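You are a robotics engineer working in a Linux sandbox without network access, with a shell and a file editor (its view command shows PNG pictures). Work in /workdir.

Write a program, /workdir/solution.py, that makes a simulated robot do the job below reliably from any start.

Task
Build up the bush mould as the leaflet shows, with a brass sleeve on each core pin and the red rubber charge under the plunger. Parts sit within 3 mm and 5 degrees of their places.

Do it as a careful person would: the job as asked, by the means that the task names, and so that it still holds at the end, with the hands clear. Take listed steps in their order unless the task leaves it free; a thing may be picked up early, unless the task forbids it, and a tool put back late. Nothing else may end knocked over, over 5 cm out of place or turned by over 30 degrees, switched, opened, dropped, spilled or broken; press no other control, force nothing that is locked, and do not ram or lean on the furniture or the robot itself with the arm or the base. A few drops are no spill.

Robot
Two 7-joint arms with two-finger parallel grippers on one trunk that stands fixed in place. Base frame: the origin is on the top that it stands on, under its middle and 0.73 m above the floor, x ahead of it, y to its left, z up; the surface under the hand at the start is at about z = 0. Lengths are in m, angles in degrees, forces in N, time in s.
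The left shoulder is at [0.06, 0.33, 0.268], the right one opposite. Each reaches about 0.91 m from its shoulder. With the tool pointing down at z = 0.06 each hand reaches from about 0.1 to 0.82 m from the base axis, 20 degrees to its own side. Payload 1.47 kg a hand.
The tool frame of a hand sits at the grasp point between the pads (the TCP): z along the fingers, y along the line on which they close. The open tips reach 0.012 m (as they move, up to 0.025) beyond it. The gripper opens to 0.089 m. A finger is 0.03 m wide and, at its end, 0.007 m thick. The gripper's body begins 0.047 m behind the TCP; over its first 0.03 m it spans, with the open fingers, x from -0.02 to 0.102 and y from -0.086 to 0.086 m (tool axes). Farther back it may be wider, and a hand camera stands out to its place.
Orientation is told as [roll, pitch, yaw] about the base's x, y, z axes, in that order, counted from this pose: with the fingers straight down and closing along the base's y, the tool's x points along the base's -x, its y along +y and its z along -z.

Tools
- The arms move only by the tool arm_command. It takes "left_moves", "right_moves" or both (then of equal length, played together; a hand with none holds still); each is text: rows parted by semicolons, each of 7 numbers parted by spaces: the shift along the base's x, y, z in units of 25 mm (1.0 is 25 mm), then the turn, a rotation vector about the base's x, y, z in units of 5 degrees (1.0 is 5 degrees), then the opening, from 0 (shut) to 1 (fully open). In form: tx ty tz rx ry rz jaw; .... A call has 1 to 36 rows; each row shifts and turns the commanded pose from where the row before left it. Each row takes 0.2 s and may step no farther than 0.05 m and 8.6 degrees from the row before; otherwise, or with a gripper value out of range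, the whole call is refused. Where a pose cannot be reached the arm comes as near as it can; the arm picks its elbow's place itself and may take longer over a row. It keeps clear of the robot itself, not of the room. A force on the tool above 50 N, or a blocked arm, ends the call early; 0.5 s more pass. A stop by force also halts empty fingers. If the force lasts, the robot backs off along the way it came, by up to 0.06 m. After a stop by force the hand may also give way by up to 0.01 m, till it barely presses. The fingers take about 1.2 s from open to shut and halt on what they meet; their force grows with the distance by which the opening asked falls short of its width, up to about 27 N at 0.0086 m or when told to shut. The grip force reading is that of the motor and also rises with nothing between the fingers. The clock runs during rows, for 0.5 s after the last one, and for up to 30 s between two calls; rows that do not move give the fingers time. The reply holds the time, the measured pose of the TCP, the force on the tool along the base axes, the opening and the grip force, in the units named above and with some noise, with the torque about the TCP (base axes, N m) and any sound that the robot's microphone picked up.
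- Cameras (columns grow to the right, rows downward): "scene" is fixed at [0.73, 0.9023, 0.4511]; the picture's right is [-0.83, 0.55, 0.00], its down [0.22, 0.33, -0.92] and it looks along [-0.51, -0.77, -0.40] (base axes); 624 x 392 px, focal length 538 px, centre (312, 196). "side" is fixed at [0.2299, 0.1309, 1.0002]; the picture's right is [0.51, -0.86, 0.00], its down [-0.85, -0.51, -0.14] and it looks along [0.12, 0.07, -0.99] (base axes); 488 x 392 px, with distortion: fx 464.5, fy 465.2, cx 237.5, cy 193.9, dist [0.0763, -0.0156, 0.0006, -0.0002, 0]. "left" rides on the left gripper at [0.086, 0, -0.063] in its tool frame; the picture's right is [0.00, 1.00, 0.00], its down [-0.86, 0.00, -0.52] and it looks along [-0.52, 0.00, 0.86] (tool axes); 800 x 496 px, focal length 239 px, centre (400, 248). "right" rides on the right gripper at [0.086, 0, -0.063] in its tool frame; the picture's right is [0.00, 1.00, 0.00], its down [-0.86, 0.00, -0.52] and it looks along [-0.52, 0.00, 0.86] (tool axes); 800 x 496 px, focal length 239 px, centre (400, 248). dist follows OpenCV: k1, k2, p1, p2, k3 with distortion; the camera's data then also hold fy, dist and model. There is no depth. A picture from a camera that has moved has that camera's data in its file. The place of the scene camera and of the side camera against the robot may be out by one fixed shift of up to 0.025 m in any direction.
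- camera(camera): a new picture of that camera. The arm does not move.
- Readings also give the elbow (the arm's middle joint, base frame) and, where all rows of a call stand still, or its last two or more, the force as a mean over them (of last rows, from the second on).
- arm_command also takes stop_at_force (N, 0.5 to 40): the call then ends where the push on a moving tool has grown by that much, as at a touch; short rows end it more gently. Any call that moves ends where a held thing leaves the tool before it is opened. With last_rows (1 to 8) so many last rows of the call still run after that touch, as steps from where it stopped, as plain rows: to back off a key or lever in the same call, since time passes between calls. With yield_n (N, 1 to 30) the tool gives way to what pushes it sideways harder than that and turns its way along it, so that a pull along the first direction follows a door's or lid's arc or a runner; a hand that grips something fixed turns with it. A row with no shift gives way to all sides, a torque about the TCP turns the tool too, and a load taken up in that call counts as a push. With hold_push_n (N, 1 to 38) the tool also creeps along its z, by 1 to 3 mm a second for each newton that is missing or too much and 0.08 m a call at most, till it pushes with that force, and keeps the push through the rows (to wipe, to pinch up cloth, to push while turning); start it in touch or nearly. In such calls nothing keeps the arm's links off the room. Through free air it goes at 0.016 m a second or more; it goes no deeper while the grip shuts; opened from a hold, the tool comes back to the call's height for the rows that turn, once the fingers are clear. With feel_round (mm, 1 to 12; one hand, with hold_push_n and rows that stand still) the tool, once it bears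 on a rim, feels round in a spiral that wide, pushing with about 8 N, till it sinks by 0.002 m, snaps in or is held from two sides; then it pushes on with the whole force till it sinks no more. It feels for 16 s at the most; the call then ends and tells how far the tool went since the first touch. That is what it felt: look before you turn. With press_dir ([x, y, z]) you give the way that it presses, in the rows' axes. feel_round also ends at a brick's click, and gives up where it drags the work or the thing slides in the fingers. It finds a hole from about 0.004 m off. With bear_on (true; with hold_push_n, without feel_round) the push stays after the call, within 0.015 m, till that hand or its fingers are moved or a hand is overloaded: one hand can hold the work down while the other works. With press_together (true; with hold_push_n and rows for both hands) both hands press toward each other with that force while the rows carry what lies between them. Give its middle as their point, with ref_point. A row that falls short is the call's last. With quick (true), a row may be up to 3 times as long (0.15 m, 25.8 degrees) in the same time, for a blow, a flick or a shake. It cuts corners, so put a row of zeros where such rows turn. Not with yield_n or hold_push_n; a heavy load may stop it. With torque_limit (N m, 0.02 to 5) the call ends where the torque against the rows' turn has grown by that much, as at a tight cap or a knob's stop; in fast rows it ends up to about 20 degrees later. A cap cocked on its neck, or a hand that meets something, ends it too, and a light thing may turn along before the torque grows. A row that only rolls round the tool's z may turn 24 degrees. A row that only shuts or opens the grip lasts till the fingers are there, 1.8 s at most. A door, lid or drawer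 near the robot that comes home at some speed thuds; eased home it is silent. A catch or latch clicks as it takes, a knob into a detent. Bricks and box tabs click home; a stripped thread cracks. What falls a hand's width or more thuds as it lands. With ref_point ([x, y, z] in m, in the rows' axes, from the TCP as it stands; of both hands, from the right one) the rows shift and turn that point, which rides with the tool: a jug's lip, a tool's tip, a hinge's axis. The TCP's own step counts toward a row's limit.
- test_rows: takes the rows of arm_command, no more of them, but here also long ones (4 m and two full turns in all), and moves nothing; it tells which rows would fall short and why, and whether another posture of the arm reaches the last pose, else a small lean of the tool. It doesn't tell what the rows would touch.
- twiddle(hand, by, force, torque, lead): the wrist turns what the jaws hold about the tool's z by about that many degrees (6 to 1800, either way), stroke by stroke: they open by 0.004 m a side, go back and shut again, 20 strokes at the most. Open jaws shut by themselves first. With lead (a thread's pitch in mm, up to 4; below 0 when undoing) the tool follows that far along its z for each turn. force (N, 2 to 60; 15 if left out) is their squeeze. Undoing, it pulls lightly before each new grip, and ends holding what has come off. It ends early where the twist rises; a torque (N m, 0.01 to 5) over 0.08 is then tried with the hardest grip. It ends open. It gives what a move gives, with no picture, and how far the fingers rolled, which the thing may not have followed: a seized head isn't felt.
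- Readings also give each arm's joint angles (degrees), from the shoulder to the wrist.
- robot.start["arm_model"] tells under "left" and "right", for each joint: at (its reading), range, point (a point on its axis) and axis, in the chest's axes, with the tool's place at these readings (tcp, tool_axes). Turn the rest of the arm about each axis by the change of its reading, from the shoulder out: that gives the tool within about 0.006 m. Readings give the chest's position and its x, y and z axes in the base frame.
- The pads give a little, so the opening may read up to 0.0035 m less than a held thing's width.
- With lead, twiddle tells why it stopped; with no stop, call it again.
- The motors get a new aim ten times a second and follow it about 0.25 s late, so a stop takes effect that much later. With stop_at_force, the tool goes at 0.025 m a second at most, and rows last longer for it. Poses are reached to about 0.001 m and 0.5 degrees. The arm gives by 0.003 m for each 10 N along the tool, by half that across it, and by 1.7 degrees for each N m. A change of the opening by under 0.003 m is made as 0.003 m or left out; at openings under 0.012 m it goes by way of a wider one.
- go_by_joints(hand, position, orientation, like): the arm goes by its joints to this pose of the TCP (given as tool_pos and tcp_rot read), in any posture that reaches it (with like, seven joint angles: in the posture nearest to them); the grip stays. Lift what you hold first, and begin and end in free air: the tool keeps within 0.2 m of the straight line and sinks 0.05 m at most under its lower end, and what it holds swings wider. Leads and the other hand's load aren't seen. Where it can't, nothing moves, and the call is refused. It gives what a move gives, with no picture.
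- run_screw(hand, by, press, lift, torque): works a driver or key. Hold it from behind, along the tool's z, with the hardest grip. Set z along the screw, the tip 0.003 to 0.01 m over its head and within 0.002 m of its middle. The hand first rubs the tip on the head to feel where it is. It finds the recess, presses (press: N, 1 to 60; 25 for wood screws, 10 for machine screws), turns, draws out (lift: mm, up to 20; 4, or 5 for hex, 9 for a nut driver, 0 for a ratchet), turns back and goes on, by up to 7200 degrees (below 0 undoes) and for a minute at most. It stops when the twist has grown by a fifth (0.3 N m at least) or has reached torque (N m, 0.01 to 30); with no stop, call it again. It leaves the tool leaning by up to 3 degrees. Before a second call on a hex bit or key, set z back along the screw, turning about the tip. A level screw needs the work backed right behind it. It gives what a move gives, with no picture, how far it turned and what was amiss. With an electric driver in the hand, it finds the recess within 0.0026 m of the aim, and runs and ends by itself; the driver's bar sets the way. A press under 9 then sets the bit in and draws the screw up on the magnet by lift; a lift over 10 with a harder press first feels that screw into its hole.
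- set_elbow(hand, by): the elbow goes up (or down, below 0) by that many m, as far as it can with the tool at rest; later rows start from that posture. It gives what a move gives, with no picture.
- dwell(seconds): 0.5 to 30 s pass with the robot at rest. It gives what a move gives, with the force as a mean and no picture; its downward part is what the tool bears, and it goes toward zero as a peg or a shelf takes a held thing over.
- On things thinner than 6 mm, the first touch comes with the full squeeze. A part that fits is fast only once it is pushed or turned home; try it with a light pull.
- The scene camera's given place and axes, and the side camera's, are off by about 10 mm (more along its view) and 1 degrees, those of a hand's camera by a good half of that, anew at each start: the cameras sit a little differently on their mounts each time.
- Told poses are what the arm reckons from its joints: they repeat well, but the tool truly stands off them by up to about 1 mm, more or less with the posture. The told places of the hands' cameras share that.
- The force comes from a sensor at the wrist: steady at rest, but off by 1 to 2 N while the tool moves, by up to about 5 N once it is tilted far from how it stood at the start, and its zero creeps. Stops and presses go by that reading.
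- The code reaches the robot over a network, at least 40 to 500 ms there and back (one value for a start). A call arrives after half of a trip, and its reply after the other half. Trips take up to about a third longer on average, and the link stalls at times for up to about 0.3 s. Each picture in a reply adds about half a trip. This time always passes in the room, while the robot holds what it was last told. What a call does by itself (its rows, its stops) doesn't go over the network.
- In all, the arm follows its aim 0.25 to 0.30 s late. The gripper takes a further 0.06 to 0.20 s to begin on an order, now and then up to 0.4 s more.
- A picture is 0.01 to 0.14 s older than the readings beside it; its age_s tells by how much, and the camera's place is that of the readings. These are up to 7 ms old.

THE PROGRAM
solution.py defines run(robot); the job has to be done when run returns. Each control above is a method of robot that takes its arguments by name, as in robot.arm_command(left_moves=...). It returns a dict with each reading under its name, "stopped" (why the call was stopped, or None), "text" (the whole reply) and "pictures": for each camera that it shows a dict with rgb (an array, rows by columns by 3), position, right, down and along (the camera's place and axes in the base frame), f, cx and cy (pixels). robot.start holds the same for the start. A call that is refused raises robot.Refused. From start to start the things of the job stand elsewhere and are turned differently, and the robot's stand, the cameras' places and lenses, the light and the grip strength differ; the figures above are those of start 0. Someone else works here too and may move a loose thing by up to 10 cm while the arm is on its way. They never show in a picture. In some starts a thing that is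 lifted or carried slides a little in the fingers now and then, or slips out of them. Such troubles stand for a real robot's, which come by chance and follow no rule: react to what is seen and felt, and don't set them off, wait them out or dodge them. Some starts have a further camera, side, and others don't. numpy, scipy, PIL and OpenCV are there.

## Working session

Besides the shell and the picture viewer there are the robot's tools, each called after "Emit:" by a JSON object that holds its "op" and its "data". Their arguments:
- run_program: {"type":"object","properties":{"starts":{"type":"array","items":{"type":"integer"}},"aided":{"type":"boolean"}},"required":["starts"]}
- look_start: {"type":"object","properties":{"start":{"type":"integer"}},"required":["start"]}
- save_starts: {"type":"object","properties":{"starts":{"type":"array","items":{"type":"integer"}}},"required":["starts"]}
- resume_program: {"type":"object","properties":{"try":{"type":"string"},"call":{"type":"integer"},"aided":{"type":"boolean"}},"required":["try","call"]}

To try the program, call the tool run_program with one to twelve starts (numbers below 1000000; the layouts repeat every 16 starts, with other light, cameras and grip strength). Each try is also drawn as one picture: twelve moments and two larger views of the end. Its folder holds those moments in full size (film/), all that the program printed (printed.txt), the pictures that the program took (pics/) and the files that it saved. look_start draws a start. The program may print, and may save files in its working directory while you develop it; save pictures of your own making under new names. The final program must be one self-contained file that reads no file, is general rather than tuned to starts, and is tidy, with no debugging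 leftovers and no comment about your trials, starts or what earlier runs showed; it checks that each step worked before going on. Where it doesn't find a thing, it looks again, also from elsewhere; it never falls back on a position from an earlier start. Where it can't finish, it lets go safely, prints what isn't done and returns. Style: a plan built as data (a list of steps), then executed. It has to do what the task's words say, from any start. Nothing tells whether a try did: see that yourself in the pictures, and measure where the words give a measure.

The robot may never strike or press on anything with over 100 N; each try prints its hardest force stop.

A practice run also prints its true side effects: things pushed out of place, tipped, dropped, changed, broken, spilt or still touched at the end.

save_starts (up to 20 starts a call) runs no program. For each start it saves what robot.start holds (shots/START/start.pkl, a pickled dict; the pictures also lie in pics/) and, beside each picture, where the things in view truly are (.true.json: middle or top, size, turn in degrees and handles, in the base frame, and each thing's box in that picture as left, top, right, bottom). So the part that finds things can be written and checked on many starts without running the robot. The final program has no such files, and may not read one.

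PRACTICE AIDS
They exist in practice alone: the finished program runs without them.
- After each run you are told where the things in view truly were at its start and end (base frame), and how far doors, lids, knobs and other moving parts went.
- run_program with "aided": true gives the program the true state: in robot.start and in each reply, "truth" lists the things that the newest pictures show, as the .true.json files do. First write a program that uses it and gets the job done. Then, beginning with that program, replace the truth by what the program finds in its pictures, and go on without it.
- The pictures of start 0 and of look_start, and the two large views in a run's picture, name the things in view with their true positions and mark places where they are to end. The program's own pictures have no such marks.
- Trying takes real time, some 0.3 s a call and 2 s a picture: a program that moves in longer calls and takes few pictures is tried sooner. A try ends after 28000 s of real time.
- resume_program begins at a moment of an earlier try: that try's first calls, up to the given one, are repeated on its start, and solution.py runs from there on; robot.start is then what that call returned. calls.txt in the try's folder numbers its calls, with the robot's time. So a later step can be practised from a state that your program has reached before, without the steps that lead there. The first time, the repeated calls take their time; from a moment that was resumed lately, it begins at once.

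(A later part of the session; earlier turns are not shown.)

```bash
cd /workdir && sed -n 1,420p solution.py
```

```text
"""Builds up the bush mould as its leaflet shows.

The hand cameras find the parts by their known outlines. Each part is looked at from close by, gripped,
measured again in the fingers, set in its place by feel and checked there before the next one is taken.
"""
import itertools
from dataclasses import dataclass, field, replace

import cv2
import numpy as np
from scipy.spatial.transform import Rotation

# ---------------------------------------------------------------------------------------------------
# Poses: 4 x 4 matrices, lengths in metres, angles in degrees
# ---------------------------------------------------------------------------------------------------

MM = 0.001
DOWN = np.diag([-1.0, 1.0, -1.0, 1.0])


def pose(x=0.0, y=0.0, z=0.0, yaw=0.0, pitch=0.0, roll=0.0):
    out = np.eye(4)
    out[:3, :3] = Rotation.from_euler("ZYX", [yaw, pitch, roll], degrees=True).as_matrix()
    out[:3, 3] = x, y, z
    return out


def twist(step):
    """The pose made of a shift and a rotation vector in radians."""
    out = np.eye(4)
    out[:3, :3] = Rotation.from_rotvec(step[3:]).as_matrix()
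    out[:3, 3] = step[:3]
    return out


def inverse(frame):
    return np.linalg.inv(frame)


def apply(frame, points):
    return np.asarray(points) @ frame[:3, :3].T + frame[:3, 3]


def shifted(frame, x=0.0, y=0.0, z=0.0):
    out = frame.copy()
    out[:3, 3] += x, y, z
    return out


def bearing_of(direction):
    return np.degrees(np.arctan2(direction[1], direction[0]))


def heading(frame):
    return bearing_of(frame[:, 0])


def tilt(frame):
    return np.degrees(np.arccos(np.clip(frame[2, 2], -1, 1)))


def angle_between(a, b):
    return np.degrees(Rotation.from_matrix(a[:3, :3].T @ b[:3, :3]).magnitude())


def distance(a, b):
    return float(np.linalg.norm(a[:3, 3] - b[:3, 3]))


def wrap(angle, period=360.0):
    return (angle + period / 2) % period - period / 2


def unit(vectors):
    return vectors / (np.linalg.norm(vectors, axis=-1, keepdims=True) + 1e-12)


def spaced(start, end, step):
    """Points along a segment, about a step apart, ends included."""
    count = max(2, int(np.linalg.norm(np.subtract(end, start)) / step) + 2)
    return np.linspace(start, end, count)


def corners(low, high):
    return np.array(list(itertools.product(*zip(low, high))))


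def circle(x, y, z, radius, count):
    angles = np.arange(count) * 2 * np.pi / count
    return np.c_[x + radius * np.cos(angles), y + radius * np.sin(angles), np.full(count, z)]


class Setback(Exception):
    """Something didn't go as planned; the step may be tried again."""


# ---------------------------------------------------------------------------------------------------
# The things on the bench; each one's frame lies under its middle, x along its length
# ---------------------------------------------------------------------------------------------------

@dataclass(frozen=True)
class Shape:
    name: str
    colour: str
    height: float
    boxes: tuple = ()   # length, width, bottom, top; the topmost last
    holes: tuple = ()   # x, y, radius
    pocket: tuple = ()  # length, width
    rounding: float = 0.0
    radius: float = 0.0
    bore: float = 0.0

    @property
    def width(self):
        return 2 * self.radius or self.boxes[-1][1]

    @property
    def length(self):
        return 2 * self.radius or self.boxes[-1][0]


CORE_PLACES, GUIDE_PLACES = (-0.034, 0.0, 0.034), (-0.069, 0.069)
CORE_STORE = ((-0.042, -0.023), (0.0, -0.023), (0.042, -0.023))
GUIDE_STORE = ((-0.028, 0.023), (0.028, 0.023))
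STORE_FLOOR, CHAMFER, TAPER = 0.004, 0.001, 0.0012

GUIDE_HOLES = tuple((x, 0, 0.0073) for x in GUIDE_PLACES)
BASE = Shape("base", "dark", 0.028, ((0.170, 0.080, 0, 0.028),),
             GUIDE_HOLES + tuple((x, 0, 0.00525) for x in CORE_PLACES))
PLATE = Shape("cavity plate", "steel", 0.026, ((0.170, 0.054, 0, 0.026),),
              GUIDE_HOLES + tuple((x, 0, 0.013) for x in CORE_PLACES))
POT = Shape("transfer pot", "blue", 0.024, ((0.170, 0.054, 0, 0.024),), GUIDE_HOLES, (0.092, 0.030))
CHARGE = Shape("rubber charge", "red", 0.011, ((0.078, 0.022, 0, 0.011),), rounding=0.002)
PLUNGER = Shape("plunger", "steel", 0.027, ((0.090, 0.028, 0, 0.017), (0.104, 0.042, 0.017, 0.027)))
BLOCK = Shape("pin block", "", 0.018, ((0.125, 0.080, 0, 0.018),),
              tuple((*at, 0.006) for at in CORE_STORE) + tuple((*at, 0.008) for at in GUIDE_STORE))
CORE_PIN = Shape("core pin", "steel", 0.043, radius=0.005)
GUIDE_PIN = Shape("guide pin", "dark", 0.064, radius=0.007)
SLEEVE = Shape("brass sleeve", "brass", 0.025, radius=0.008, bore=0.0054)
LEAFLET = Shape("leaflet", "", 0.265)
STORES = {CORE_PIN: CORE_STORE, GUIDE_PIN: GUIDE_STORE}


def on_leaflet(x, up):
    """The point of the leaflet's leaning face that lies so far up from its foot."""
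    return np.array([x, -0.0965 + up * np.cos(np.radians(62)), up * np.sin(np.radians(62))])


LEAFLET_RULES = (0.0, 0.009, 0.096, 0.184, 0.270, 0.301)


def straight_edges(shape):
    if shape is LEAFLET:
        return ([(on_leaflet(-0.2, up), on_leaflet(0.2, up)) for up in LEAFLET_RULES]
                + [(on_leaflet(x, 0.009), on_leaflet(x, 0.27)) for x in (-0.21, -0.201, 0, 0.201, 0.21)])
    boxes = shape.boxes + ((shape.pocket + (shape.height, shape.height),) if shape.pocket else ())
    edges = []
    for length, width, bottom, top in boxes:
        ends = np.unique(corners((-length / 2, -width / 2, bottom), (length / 2, width / 2, top)), axis=0)
        edges += [(a, b) for a, b in itertools.combinations(ends, 2) if np.count_nonzero(a != b) == 1]
    return edges


def along_edges(edges, step):
    """Points along straight edges, and the edges' directions there."""
    points = [spaced(a, b, step) for a, b in edges]
    return (np.vstack([(row[1:] + row[:-1]) / 2 for row in points]),
            np.vstack([unit(np.diff(row, axis=0)) for row in points]))


def along_loop(loop, step):
    """Evenly spaced points along a closed line, and its directions there."""
    loop = np.vstack([loop, loop[:1]])
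    run = np.r_[0, np.cumsum(np.linalg.norm(np.diff(loop, axis=0), axis=1))]
    at = np.linspace(0, run[-1], max(10, int(run[-1] / step)), endpoint=False) + 1e-6
    segment = np.searchsorted(run, at) - 1
    directions = unit(loop[segment + 1] - loop[segment])
    return loop[segment] + directions * (at - run[segment])[:, None], directions


def hole_mouth(x, y, z, radius, eye):
    """The rim of a chamfered bore as it shows from an eye, drawn on the face around it."""
    throat = circle(x, y, z - CHAMFER, radius, 32)
    seen = throat + (eye - throat) * CHAMFER / max(eye[2] - z + CHAMFER, 0.005) - (x, y, z)
    out = np.linalg.norm(seen, axis=1, keepdims=True)
    return seen * np.minimum(1, (radius + CHAMFER) / out) + (x, y, z)


def silhouette(shape, eye):
    """The outer line of a rod or a rounded box as it shows from an eye."""
    if shape.radius:
        taper, length = (0.0, 0.0) if shape.bore else (TAPER, 0.0025)
        hull = np.vstack([circle(0, 0, z, shape.radius - inset, 40) for z, inset in
                          ((0, taper), (length, 0), (shape.height - length, 0), (shape.height, taper))])
    else:
        half = np.array([shape.length, shape.width, shape.height]) / 2 - shape.rounding
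        ball = np.vstack([circle(0, 0, np.sin(up), np.cos(up), 12) for up in np.radians(range(-90, 91, 18))])
        hull = (corners(-half, half)[:, None] + shape.rounding * ball).reshape(-1, 3) + (0, 0, shape.height / 2)
    ahead = unit(np.array([0, 0, shape.height / 2]) - eye)
    across = np.linalg.svd(ahead[None])[2][1:]
    flat = (hull - eye) @ across.T / ((hull - eye) @ ahead)[:, None]
    return hull[cv2.convexHull(flat.astype(np.float32), returnPoints=False)[:, 0]]


def outline(shape, eye, step):
    """The edges that can show from an eye: points, directions and whether the left side is the darker one."""
    if shape.radius or shape.rounding:
        parts = [(*along_loop(silhouette(shape, eye), step / 2), False)]
        for z, facing in ((shape.height, 1), (0.0, -1)):
            if shape.radius and facing * (eye[2] - z) > 0.3 * np.hypot(*eye[:2]):
                end = circle(0, 0, z, shape.bore or shape.radius - TAPER, 32)[::facing]
                parts.append((*along_loop(end, step / 2), bool(shape.bore)))
    else:
        parts = [(*along_edges(straight_edges(shape), step * (3 if shape is LEAFLET else 1)), False)]
        if eye[2] > shape.height:
            parts += [(*along_loop(hole_mouth(x, y, shape.height, radius, eye), step), True)
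                      for x, y, radius in shape.holes]
    return (np.vstack([part[0] for part in parts]), np.vstack([part[1] for part in parts]),
            np.concatenate([np.full(len(part[0]), part[2]) for part in parts]))


def crosses_box(eye, points, low, high):
    """Which of the sight lines from an eye to points pass through a box."""
    rays = points - eye + 1e-12
    near, far = (np.asarray(low) - eye) / rays, (np.asarray(high) - eye) / rays
    return np.maximum(np.minimum(near, far).max(1), 0) < np.minimum(np.maximum(near, far).min(1), 1)


def crosses_rod(eye, points, radius, bottom, top):
    rays = points - eye + 1e-12
    limits = np.sort(np.c_[(bottom - eye[2]) / rays[:, 2], (top - eye[2]) / rays[:, 2]], axis=1).clip(0, 1)
    nearest = np.clip(-(rays[:, :2] @ eye[:2]) / (rays[:, :2] ** 2).sum(1), *limits.T)
    return (limits[:, 0] < limits[:, 1]) & (np.linalg.norm(eye[:2] + nearest[:, None] * rays[:, :2], axis=1) < radius)


@dataclass(eq=False)
class Thing:
    shape: Shape
    pose: np.ndarray
    holder: object = None  # the block or the base that it is set into

    @property
    def middle(self):
        return apply(self.pose, (0, 0, self.shape.height / 2))

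    @property
    def bottom(self):
        return self.skin()[:, 2].min()

    @property
    def top(self):
        return self.skin()[:, 2].max()

    @property
    def upright(self):
        return tilt(self.pose) < 20

    def contains(self, points, grown=0.0):
        shape, local = self.shape, apply(inverse(self.pose), points)
        aside = (np.linalg.norm(local[..., :2], axis=-1) - shape.radius if shape.radius else
                 (np.abs(local[..., :2]) - (shape.length / 2, shape.width / 2)).max(-1))
        return np.maximum(aside, np.abs(local[..., 2] - shape.height / 2) - shape.height / 2) < grown

    def overlaps(self, other):
        return self.shape is not LEAFLET and (other.contains(self.skin(), -0.003).any() or other.contains(self.middle))

    def hides(self, eye, points, grown=0.0):
        """Which points are hidden from an eye by this thing, taken so much larger."""
        shape, back = self.shape, inverse(self.pose)
        eye, points = apply(back, eye), apply(back, points)
        if shape.radius:
            return crosses_rod(eye, points, shape.radius + grown + 0.3 * MM, 0, shape.height)
        hidden, inset = np.zeros(len(points), bool), 0.2 * MM + shape.rounding / 3 - grown
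        for length, width, bottom, top in shape.boxes:
            half = np.array([length, width]) / 2 - inset
            hidden |= crosses_box(eye, points, (*-half, bottom + inset), (*half, top - inset))
        if shape.pocket:
            half = np.array(shape.pocket) / 2
            inside = (np.abs(points[:, :2]) < half).all(1) & (points[:, 2] > 0.004)
            hidden &= ~(inside & crosses_box(eye, points, (*-half, shape.height - 0.1 * MM), (*half, shape.height)))
        return hidden

    def skin(self):
        """Points all over its surface."""
        shape = self.shape
        if shape is LEAFLET:
            far = 1 if self.pose[:3, 0] @ self.pose[:3, 3] > 0 else -1
            ups = np.linspace(0, 0.301, 26)
            face = [spaced(on_leaflet(-0.215 * far, up), on_leaflet(0.6 * far, up), 0.012) for up in ups]
            cheek = [spaced(row[0], (row[0, 0], 0.1, row[0, 2]), 0.012) for row in face]
            return apply(self.pose, np.vstack(face + cheek))
        if shape.radius:
            return apply(self.pose, np.vstack([circle(0, 0, z, shape.radius, 10)
                                               for z in np.linspace(0, shape.height, 10)]))
        points = [along_edges(straight_edges(shape), 0.005)[0]]
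        points += [spaced((-shape.length / 2, y, shape.height), (shape.length / 2, y, shape.height), 0.007)
                   for y in np.arange(-shape.width / 2, shape.width / 2, 0.007)]
        return apply(self.pose, np.vstack(points))


def settled(shape, turn):
    """A thing's pose when it is turned so and rests on the level, with its middle over the origin."""
    thing = Thing(shape, turn)
    return shifted(turn, *-thing.middle[:2], -thing.bottom)


def on_side(shape):
    """The pose of a thing that has fallen over and lies along x."""
    if shape.radius:
        return settled(shape, pose(pitch=90))
    foot, head = shape.boxes[0], shape.boxes[-1]
    return settled(shape, pose(roll=np.degrees(np.arctan2(head[2] or 1, (head[1] - foot[1]) / 2))))


# ---------------------------------------------------------------------------------------------------
# The plan: the leaflet's steps in their order
# ---------------------------------------------------------------------------------------------------

@dataclass(frozen=True)
class Step:
    title: str
    shape: Shape
    x: float      # its place along the base
    seat: float   # the height of its underside once it is home
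    mouth: float  # the height of its underside when it first meets the mould
    floor: float  # the height of the face that the fingers have to stay above
    tips: tuple   # how far down the part the fingers may reach, the best first
    follows_pot: float = 0.0  # the share of the pot's play that its place goes along with
    probes: tuple = ()        # the shifts at which a part that has no lead-in is tried, till it goes in

    @property
    def drops_in(self):
        """Whether the part falls the last bit, because the fingers can't go down with it."""
        return self.seat + self.tips[0] < self.floor

    @property
    def hides_mould(self):
        """Whether the part is so large that the camera can't see the mould past it."""
        return self.shape.length > 0.1


AROUND = tuple(sorted(((0.0013 * x, 0.0012 * y) for x in range(-2, 3) for y in range(-1, 2)),
                      key=lambda shift: np.hypot(shift[0], 1.5 * shift[1])))
PLAN = ([Step(f"core pin {n}", CORE_PIN, x, 0.010, 0.028, 0.028, (0.027,)) for n, x in enumerate(CORE_PLACES, 1)]
        + [Step(f"sleeve {n}", SLEEVE, x, 0.028, 0.053, 0.028, (0.009, 0.013)) for n, x in enumerate(CORE_PLACES, 1)]
        + [Step(f"guide pin {n}", GUIDE_PIN, x, 0.010, 0.028, 0.028, (0.044,)) for n, x in enumerate(GUIDE_PLACES, 1)]
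        + [Step("cavity plate", PLATE, 0, 0.028, 0.074, 0.028, (0.009, 0.014)),
           Step("transfer pot", POT, 0, 0.054, 0.074, 0.054, (0.008, 0.013)),
           Step("rubber charge", CHARGE, 0, 0.060, 0.078, 0.078, (0.005,), follows_pot=0.5),
           Step("plunger", PLUNGER, 0, 0.071, 0.078, 0.078, (0.014,), follows_pot=0.8, probes=AROUND)])
TOLERANCE, TURN_TOLERANCE = 0.003, 5.0
CENTRED = 0.0018  # the charge lies loose, so it is held to this, which leaves room for the pot's play


# ---------------------------------------------------------------------------------------------------
# The arms
# ---------------------------------------------------------------------------------------------------

FULL_OPENING = 0.0887
ROW_SHIFT, ROW_TURN, ROWS_A_CALL = 0.025, 5.0, 36
JOINT_LOW = np.array([-165, -105, -165, 36, -120, 8, -166])
JOINT_HIGH = np.array([165, 105, 165, 179, 120, 165, 166])
FACING_IN = pose(yaw=180) @ DOWN
PARKED = {"left": (65, 0.30, 0.40), "right": (-15, 0.26, 0.40)}  # bearing, radius and height about the shoulder


def tip_reach(opening):
    """How far the finger tips stand beyond the TCP; they swing on 55 mm links."""
    return -0.0297 + np.sqrt(0.055 ** 2 - (opening / 2 - 0.009) ** 2)


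def finger_boxes(opening):
    """Both fingers with their links, as boxes (low, high) in the tool frame."""
    tip, inner = tip_reach(opening), opening / 2
    outer = min(inner + 0.05, 0.087)
    one = [((-0.015, inner, tip - 0.012), (0.015, inner + 0.007, tip)),
           ((-0.015, inner, tip - 0.046), (0.015, inner + 0.014, tip - 0.012)),
           ((-0.014, inner, tip - 0.056), (0.014, inner + 0.026, tip - 0.040)),
           ((-0.014, inner, -0.090), (0.014, outer, tip - 0.056))]
    return one + [((lo[0], -hi[1], lo[2]), (hi[0], -lo[1], hi[2])) for lo, hi in one]


PALM_BOX = ((-0.028, -0.054, -0.090), (0.028, 0.054, -0.045))
HAND_BOXES = [PALM_BOX,
              ((-0.039, -0.055, -0.175), (0.039, 0.055, -0.085)),
              ((-0.058, -0.019, -0.125), (-0.025, 0.019, -0.073)),
              ((0.035, -0.016, -0.125), (0.108, 0.016, -0.056))]
HAND_CORNERS = np.vstack([corners(*box) for box in HAND_BOXES])


def camera_pose(picture):
    out = np.eye(4)
    out[:3, :3] = Rotation.from_matrix(np.c_[picture["right"], picture["down"], picture["along"]]).as_matrix()
    out[:3, 3] = picture["position"]
    return out


class Arm:
    """One arm: its kinematics, its newest readings and its moves."""

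    def __init__(self, robot, name):
        self.robot, self.name = robot, name
        model, chest = robot.start["arm_model"][name], np.array(robot.start["chest position"])
        self.model_angles = np.array(model["at"])
        self.points = np.array(model["point"]) + chest
        self.axes = unit(np.array(model["axis"]))
        self.model_tool = np.eye(4)
        self.model_tool[:3, :3] = Rotation.from_matrix(np.array(model["tool_axes"]).T).as_matrix()
        self.model_tool[:3, 3] = np.array(model["tcp"]) + chest
        self.shoulder = self.points[0]
        self.side = np.sign(self.shoulder[1])
        self.parked = self.from_polar(*PARKED[name])
        self.jaw = 1.0
        self.read(robot.start)
        self.mount = inverse(self.tool) @ camera_pose(robot.start["pictures"][name])  # the camera in the tool frame
        self.calibrated = False
        self.fell_short = False
        self.tried = []        # tool poses that were aimed at in this step; a retry prefers others
        self.held = None       # the thing in the fingers
        self.hold = None       # its pose in the tool frame, as last seen
```

```bash
cd /workdir && cp solution.py tmp/final_v2.py && sed -n 1480,1927p solution.py
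```

```text
        for arm in (self.right, self.left):
            arm.jaw = 0.15
            arm.straight(shifted(arm.tool, z=max(0.38 - arm.tool[2, 3], 0)))
        self.right.by_joints(self.right.parked)
        self.left.by_joints(self.left.from_polar(*TOUR[0]))

    def tour(self, stops):
        """Pictures of the bench from some poses about the shoulder."""
        views = []
        for bearing, *rest in stops:
            tool = self.arm.from_polar(self.arm.side * bearing, *rest)
            if self.route(tool):
                self.go(tool, roughly=True)
                views.append(self.arm.look())
        return views

    def views_of(self, place, stops):
        """Pictures of a place from above, from as near to some stops as the arm can come."""
        arm, room, views = self.arm, self.room(self.arm), []
        bearing = arm.to_polar(pose(*place) @ DOWN)[0]
        for spin, height, side in stops:
            for rise, lean in itertools.product((0, 0.06, 0.14), (0, -15, 15, -30, 30)):
                tool = pose(*place, bearing, lean) @ pose(0, 0, height + rise, spin) @ FACING_IN @ pose(-0.02, side)
                if (lowest_tip(tool, 0.02) > TRAVEL_HEIGHT + 0.04 * bool(arm.held)
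                        and room.gap([tool], arm.jaw * FULL_OPENING) > 0.015 and self.route(tool)):
                    self.go(tool, roughly=True)
                    views.append(arm.look())
                    break
        return views

    def survey(self):
        """Finds all things, and roughly how the left camera sits; what isn't plain to see stays missing."""
        bench, views = self.bench, self.tour(TOUR)
        if len(views) < 3:
            raise Setback("the bench can't be looked over")
        rough = Chart(views, WORK_AREA, 0.005)
        landmarks = [Thing(shape, frame) for shape in (BASE, POT)
                     for frame, _ in rough.best_poses(template(shape), 180, 1)]
        fit(views, [resting([landmark]) for landmark in landmarks], (), 10, self.left)
        chart = Chart(views, WORK_AREA, 0.0025)
        for thing in list(bench.missing):
            if thing is bench.leaflet:
                found = bench.sightings(views, Chart(views, LEAFLET_AREA, 0.004), thing, 3, NUDGES)
            else:
                found = bench.sightings(views, chart, thing, 5 if thing.shape.radius else 3)
            if found:
                bench.accept(thing, found[0])
                if found[0].merit < FOUND and thing is not bench.leaflet:
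                    bench.lose(thing)
        bench.spots = chart.bare_spots([thing for thing in bench.scene if thing is not bench.leaflet])

    def calibrate(self):
        """Finds how the camera of the arm at work sits, from pictures of the mould from all round."""
        arm, bench = self.arm, self.bench
        things, arm.jaw = bench.group(bench.base), 0.6
        views = self.views_of((*bench.base.pose[:2, 3], max(thing.top for thing in things)), ALL_ROUND)
        if len(views) < 3:
            raise Setback("the mould can't be looked at from all round")
        known, mount, results = bench.base.pose, arm.mount, []
        for shift in [np.zeros(3), *0.012 * np.eye(3), *-0.012 * np.eye(3)]:
            arm.mount = mount @ pose(*shift)
            move_group(things, known)
            for reach in (10, 3):
                fit(views, [resting(things)], bench.scene, reach, arm)
            share = np.median([support([view], things, bench.scene) for view in views])
            results.append((share, arm.mount, bench.base.pose))
            if share > SURE:
                break
        share, arm.mount, seen = max(results, key=lambda result: result[0])
        if share < LIKELY:
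            arm.mount = mount
            move_group(things, known)
            bench.lose(bench.base)
            raise Setback("the mould isn't where it was")
        move_group(things, pose(*seen[:2, 3], 0, heading(seen)))
        arm.calibrated = True

    def look_round(self, place, within):
        """Pictures of a place from three sides, and their chart so far around it."""
        bench, views = self.bench, self.views_of((*place[:2], 0.02), FROM_THREE_SIDES)
        for holder in (bench.base, bench.block):
            if views and holder not in bench.missing and np.linalg.norm(holder.middle - place) < 0.15:
                bench.observe(holder, views)
        return views, Chart(views, (place[:2] - within, place[:2] + within), 0.0015)

    def searches(self, thing):
        """Pictures and charts in which a missing thing may show: of its last place, then of ever more of the bench."""
        self.engage(self.arm)
        yield self.look_round(thing.middle, 0.2)
        for arm, stops in ((self.left, TOUR), (self.left, SWEEP), (self.right, SWEEP)):
            if not self.arm.held:
                self.engage(arm)
            views = self.tour(stops)
            yield views, Chart(views, REACHED_AREA, 0.0025)

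    def seek(self, thing):
        """Looks for a missing thing, and looks again from close by wherever it seems to show."""
        bench = self.bench
        for views, chart in self.searches(thing):
            found = bench.sightings(views, chart, thing, 5, NUDGES, fallen=True) if views else []
            for sighting in [sighting for sighting in found if sighting.support > 0.35][:3]:
                views, chart = self.look_round(Thing(thing.shape, sighting.pose).middle, 0.03)
                close = bench.sightings(views, chart, thing, 2, NUDGES, fallen=True) if len(views) > 1 else []
                if any(sighting.support > PLAIN for sighting in close):
                    bench.accept(thing, max(close, key=lambda sighting: sighting.support))
                    return
        raise Setback(f"the {thing.shape.name} can't be found")


# ---------------------------------------------------------------------------------------------------
# Carrying out the plan
# ---------------------------------------------------------------------------------------------------

ATTEMPTS = 12
SKEWS = (0, 6, -6, 12, -12, 18, -18)

# How a part may sit in the fingers, the likeliest first: its spread, and the shifts that it is looked for at
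HOLDS = ((spread(0.4, 1, 0.4, 0.5, 0.5, 0.7), STAY),
         (spread(0.5, 1, 4, 0.7, 2, 0.7), [pose(z=z) for z in (0, 0.004, -0.004, -0.008, -0.012)]),
         (spread(3, 1, 3, 0.7, 4, 0.7), [pose(x) for x in (0, 0.005, -0.005)] + [pose(pitch=10), pose(pitch=-10)]))


class Job:
    def __init__(self, robot):
        self.bench = Bench()
        self.hands = Hands(robot, self.bench)
        self.tries_with_hold = 0

    def expect(self, thing, views, within):
        """Makes sure that a thing is still about where it was."""
        moved = self.bench.observe(thing, views)
        if moved is None:
            self.bench.lose(thing)
        if moved is None or moved > within:
            raise Setback(f"the {(thing.holder or thing).shape.name} isn't where it was")

    # ---- taking a part ----

    def rooms(self, thing):
        """The room that each arm has around a thing, with the cost of using that arm."""
        return [(self.hands.room(arm, thing), 0.0 if arm is self.hands.arm else 1.2) for arm in self.hands.arms]

    def fetch(self, step):
        """Takes a part for a step; if none can go straight to its place, one is first brought to where it can."""
        bench, shape = self.bench, step.shape
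        parts = [thing for thing in bench.scene if thing.shape is shape and thing.holder is not bench.base]
        parts.sort(key=lambda thing: distance(thing.pose, bench.base.pose))
        grips = upright_grips(shape, step.tips, step.drops_in)
        for thing in parts:
            if step.drops_in and thing.upright and distance(thing.pose, bench.target(step)) < 0.009:
                return self.slide(thing, bench.target(step))
            grip = thing.upright and plan_grip(self.rooms(thing), thing, grips, bench.target(step), step.floor)
            if grip:
                return self.take(thing, grip)
        for thing in parts:
            if not (thing.upright or shape.radius):
                return self.tip_back(thing)
            kinds = ([upright_grips(shape, step.tips, skews=SKEWS)] if thing.upright else
                     [lying_grips(shape), scooping_grips(shape)])
            for grips in kinds:
                grip = plan_grip(self.rooms(thing), thing, grips)
                if grip:
                    self.take(thing, grip)
                    return self.put_down()
        raise Setback("there is no way to grip it")

    def take(self, thing, grip):
        """Comes down over a part, looking at it twice, grips it and lifts it."""
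        hands, arm = self.hands, grip.arm
        hands.engage(arm)
        arm.jaw, slack = grip.opening / FULL_OPENING, 0.0 if thing.upright else 0.005
        pick = grip.pick_tool(thing)
        arm.tried.append(pick)
        height = max(TRAVEL_HEIGHT, thing.top + 0.03) - lowest_tip(pick, 0.02)
        hands.go(hands.room(arm, thing).way_up(pick, grip.opening, height)[0][-1])
        self.expect(thing, [arm.look()], 0.008 + slack)
        hands.creep(raised(grip.pick_tool(thing), thing.top + 0.012))
        self.expect(thing, [arm.look()], 0.005 + slack)
        pick = grip.pick_tool(thing)
        if hands.room(arm, thing).gap([pick], grip.opening) <= 0:
            raise Setback("there is no room for the hand")
        hands.align(shifted(pick, z=arm.tool[2, 3] - pick[2, 3]))
        hands.creep(pick, 0.003)
        if thing.upright:
            view = arm.look()
            self.expect(thing, [view], 0.003)
            if thing.holder:
                best_fit([view], [thing], self.bench.scene, thing.pose, spread(1, 1, 0.1, 0.1, 0.1, 0.01), STAY, 3.0)
        arm.set_opening(0)
        thing.holder, arm.held = None, thing
        arm.hold = arm.firm_hold = grip.hold(thing, arm.tool)
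        if not arm.grips or arm.opening > grip.span + 0.0025 + slack:
            arm.release()
            self.bench.lose(thing)
            raise Setback("the grip missed")
        hands.rise()
        self.check_hold(arm.look())

    def check_hold(self, view):
        """Measures how the part sits in the fingers, and whether it has slid."""
        arm = self.hands.arm
        if not arm.grips:
            raise Setback("the part isn't in the fingers")
        thing, points = arm.held, Thing(arm.held.shape, pose()).skin()
        pivot = pose(*(view.tool @ pad_frame(thing.shape))[:3, 3], bearing_of(view.tool[:, 1]) - 90)
        fits = []
        for doubt, starts in HOLDS:
            thing.pose = view.tool @ arm.firm_hold
            fits.append((best_fit([view], [thing], (), pivot, doubt, starts, 4.0), thing.pose))
        best = max(range(len(fits)), key=lambda rank: fits[rank][0] - 0.2 * rank)
        (before, seen), (after, _) = (view.project(apply(fits[rank][1], points)) for rank in (0, best))
        arm.hold = inverse(view.tool) @ fits[0][1]
        if np.linalg.norm(after - before, axis=1)[seen].mean() > 3:
            arm.hold = arm.firm_hold = inverse(view.tool) @ fits[best][1]
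        view.load = arm.load

    # ---- setting a part to rights ----

    def find_rest(self):
        """A tool pose that stands the held part on a free spot or, failing that, lays it there as it hangs."""
        arm, room = self.hands.arm, self.hands.room(self.hands.arm)
        shape = arm.held.shape
        spots = [spot for spot in self.bench.free_spots(shape) if 0.25 < np.hypot(*(spot - arm.shoulder)[:2]) < 0.65]
        for posture, lowest in ((pose(), -0.003), (settled(shape, arm.load.pose), -np.inf)):
            tool = posture @ inverse(arm.hold)
            tips = lowest_tip(tool, shape.width)
            for spot in spots[::3] if tips > lowest else ():
                tools = [pose(*spot[:2], max(0, 0.001 - tips), yaw) @ tool for yaw in range(0, 360, 20)]
                index = best_pose(room, tools, shape.width, arm.opening + 0.009, TRAVEL_HEIGHT, 1.5)[1]
                if index is not None and self.hands.route(shifted(tools[index], z=TRAVEL_HEIGHT)):
                    return tools[index]
        raise Setback("there is nowhere to put it down")

    def put_down(self):
        hands, arm = self.hands, self.hands.arm
        hands.rise()
        hands.go(shifted(self.find_rest(), z=TRAVEL_HEIGHT))
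        self.check_hold(arm.look())
        rest, thing = self.find_rest(), arm.held
        hands.go(shifted(rest, z=TRAVEL_HEIGHT))
        hands.creep(shifted(rest, z=0.008))
        touched = arm.straight(shifted(rest, z=-0.006), 0.001, stop_at_force=3)
        if not (touched and arm.grips):
            raise Setback("it didn't come to rest")
        thing.pose = pose(*arm.load.middle[:2], 0, heading(arm.load.pose))
        if not arm.load.upright:
            self.bench.lose(thing)
        arm.release()
        hands.rise()

    def tip_back(self, thing):
        """Pushes a flat part that lies on its side over onto its underside."""
        way = unit(-thing.pose[:3, 2] * (1, 1, 0))
        start = pose(*(thing.middle - way * (thing.shape.height / 2 + 0.02))[:2], 0, bearing_of(way))
        tools = [raised(start @ pose(yaw=yaw, pitch=lean) @ DOWN, thing.top - 0.008)
                 for yaw in (90, -90) for lean in (0, 20, -20)]
        for room, _ in sorted(self.rooms(thing), key=lambda entry: entry[1]):
            free = [tool for tool in tools if room.gap([shifted(tool, *by * way) for by in (0, 0.02, 0.04)], 0) > 0.002]
            if free:
                self.hands.engage(room.arm)
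                room.arm.jaw = 0.0
                self.hands.go(raised(free[0], TRAVEL_HEIGHT))
                self.bench.lose(thing)
                self.hands.creep(free[0])
                self.hands.creep(shifted(free[0], *0.04 * way), 0.003)
                return
        raise Setback("it lies on its side, with no room to tip it back")

    def slide(self, thing, target):
        """Slides a part that lies loose beside its place into it, with the shut finger tips on its top."""
        hands, arm = self.hands, self.hands.arm
        arm.jaw, room = 0.0, hands.room(arm, thing)
        lies = pose(*thing.pose[:3, 3], heading(thing.pose))
        tools = (raised(lies @ pose(yaw=yaw, pitch=lean) @ DOWN, thing.top + 0.012)
                 for lean in (0, 14, -14, 28, -28) for yaw in (0, 180))
        free = (tool for tool in tools if room.gap([tool], 0) > 0 and hands.route(raised(tool, TRAVEL_HEIGHT)))
        tool = next(free, None)
        if tool is None:
            raise Setback("there is no room to slide it")
        hands.go(raised(tool, TRAVEL_HEIGHT))
        self.bench.lose(thing)
        hands.creep(tool)
        if arm.straight(shifted(tool, z=-0.016), 0.001, stop_at_force=2):
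            way, grip = inverse(lies) @ target, inverse(lies) @ arm.tool
            path = [lies @ pose(*share * way[:2, 3], 0, share * wrap(heading(way), 180)) @ grip
                    for share in (0, 0, 0, 0.25, 0.5, 0.75, 1)]
            arm.follow(path, hold_push_n=3, press_dir=[0, 0, -1])

    # ---- setting it in ----

    def check_charge(self, views):
        """Makes sure, before it is covered, that the charge still lies where it was put."""
        bench = self.bench
        for thing in [thing for thing in bench.group(bench.base) if thing.shape is CHARGE]:
            seen = bench.in_socket(thing, thing.pose, bench.base, views)
            if seen.support > PLAIN and np.hypot(*(seen.pose - thing.pose)[:2, 3]) > 0.0025:
                thing.holder, thing.pose = None, seen.pose
                raise Setback("the rubber charge has shifted")

    def bring(self, step):
        """Carries the held part to its place's mouth, looking at the mould on the way; gives the seated tool pose."""
        hands, base = self.hands, self.bench.base
        arm, shape = hands.arm, step.shape
        turn = best_place(hands.room(arm), shape, inverse(arm.hold), self.bench.target(step), step.floor)[1]
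        if turn is None:
            raise Setback("it can't be set in as it is held")

        def tool_at(height, shift=(0, 0)):
            return self.bench.target(step) @ pose(*shift, height - step.seat) @ turn @ inverse(arm.hold)

        arm.tried.append(tool_at(max(step.seat, step.floor - step.tips[0])))
        high, views = max(TRAVEL_HEIGHT, step.mouth + 0.025), []
        for side in (0.09, -0.09) if step.hides_mould else (0,):
            stops = (shifted(tool_at(high) @ pose(y=side), z=rise) for rise in (0, 0.05, 0.1))
            stop = next(filter(hands.route, stops), None)
            if stop is not None:
                hands.go(stop)
                views.append(arm.look())
                self.check_hold(views[-1])
        if not views:
            raise Setback("the mould can't be looked at")
        self.expect(base, views, 0.008)
        self.check_charge(views)
        if step.hides_mould:
            hands.go(tool_at(high))
        for shift in step.probes or [(0, 0)]:
            hands.creep(tool_at(step.mouth + 0.012, shift))
            view = arm.look()
            self.check_hold(view)
            if not step.hides_mould:
                self.expect(base, [view], 0.004)
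            hands.creep(tool_at(step.mouth + 0.003, shift), 0.003)
            hands.align(tool_at(step.mouth + 0.003, shift))
            if not (step.probes and arm.straight(shifted(arm.tool, z=-0.007), 0.0005, stop_at_force=3)):
                return tool_at(step.seat, shift)
            hands.follow([shifted(arm.tool, z=0.005)])
        raise Setback("it doesn't go in")

    def push_home(self, step, seated):
        """Lowers the held part till it is seated, or as far as the fingers can go with it."""
        arm = self.hands.arm
        lowest = seated[2, 3] + max(-0.008, step.floor + 0.002 - lowest_tip(seated, arm.opening))

        def short_by():
            return min(arm.load.pose[2, 3] - step.seat, arm.tool[2, 3] - lowest)

        for force in (8, 12) if step.follows_pot else (8, 8, None, 12, 16):
            if force:
                arm.straight(shifted(arm.tool, z=lowest - arm.tool[2, 3]), 0.0015, stop_at_force=force)
            else:
                arm.follow([arm.tool], hold_push_n=8, feel_round=3, press_dir=[0, 0, -1])
            if short_by() > TOLERANCE / 2 or not arm.grips:
                self.check_hold(arm.look())
            if short_by() < TOLERANCE / 2:
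                return
        if short_by() > TOLERANCE:
            raise Setback("it doesn't go in")

    def set_in(self, step):
        """Sets the held part in its place, lets it go and checks it there."""
        hands, bench = self.hands, self.bench
        arm, thing = hands.arm, hands.arm.held
        self.push_home(step, self.bring(step))
        if not step.hides_mould:
            self.expect(bench.base, [arm.look()], 0.003)
        arm.release()
        thing.pose = bench.target(step)
        bench.lose(thing)
        hands.creep(raised(arm.tool, max(thing.top, step.floor) + 0.025))
        views = [arm.look()]
        if step.follows_pot:
            views += hands.views_of(thing.middle, FROM_THREE_SIDES)
        self.check_place(step, thing, views)

    def check_place(self, step, thing, views):
        """Counts a part as set in if it plainly sits true; if not, it stays missing and is looked at from all round."""
        bench = self.bench
        bench.accept(thing, Sighting(bench.target(step), 0.0))
        bench.observe(bench.base, views)
        sighting = bench.in_socket(thing, bench.target(step), bench.base, views)
        if sighting.holder and sighting.support > PLAIN:
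            bench.accept(thing, sighting)
        else:
            bench.lose(thing)

    # ---- the whole job ----

    def take_stock(self):
        """Gets the hand clear after a setback, and looks for whatever is missing."""
        hands, arm = self.hands, self.hands.arm
        if arm.held and not arm.grips:
            arm.held.pose = pose(*arm.load.middle[:2], 0, heading(arm.tool))
            self.bench.lose(arm.held)
            arm.release()
        hands.rise()
        while self.bench.missing:
            hands.seek(self.bench.missing[0])

    def attempt(self, step):
        """One try at a step. A held part that isn't this step's, or that twice wouldn't go in, is first put down."""
        hands = self.hands
        self.take_stock()
        if self.bench.is_done(step):
            return
        if hands.arm.held and (hands.arm.held.shape is not step.shape or self.tries_with_hold >= 2):
            self.put_down()
        if not hands.arm.held:
            self.tries_with_hold = 0
            self.fetch(step)
        if hands.arm.held:
            self.tries_with_hold += 1
            self.set_in(step)

    def carry_out(self, plan):
        """Works on the first step that isn't done, till all are or one has used up its attempts."""
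        attempts = dict.fromkeys(plan, 0)
        while (steps := self.bench.undone(plan)) and attempts[steps[0]] < ATTEMPTS:
            step = steps[0]
            if not attempts[step]:
                for arm in self.hands.arms:
                    arm.tried.clear()
            attempts[step] += 1
            try:
                self.attempt(step)
            except Setback as setback:
                print(f"{step.title}: {setback}")

    def withdraw(self):
        """Lets go of whatever is still held, and takes the hands clear."""
        hands = self.hands
        for action in (self.put_down, hands.park) if hands.arm.held and hands.arm.grips else (hands.park,):
            try:
                action()
            except Setback as setback:
                print(f"withdrawing: {setback}")


def run(robot):
    job = Job(robot)
    try:
        job.hands.unfold()
        job.hands.survey()
        job.carry_out(PLAN)
    except Setback as setback:
        print(setback)
    job.withdraw()
    left = ", ".join(step.title for step in job.bench.undone(PLAN))
    print(f"Not done: {left}" if left else "The mould is built.")
```

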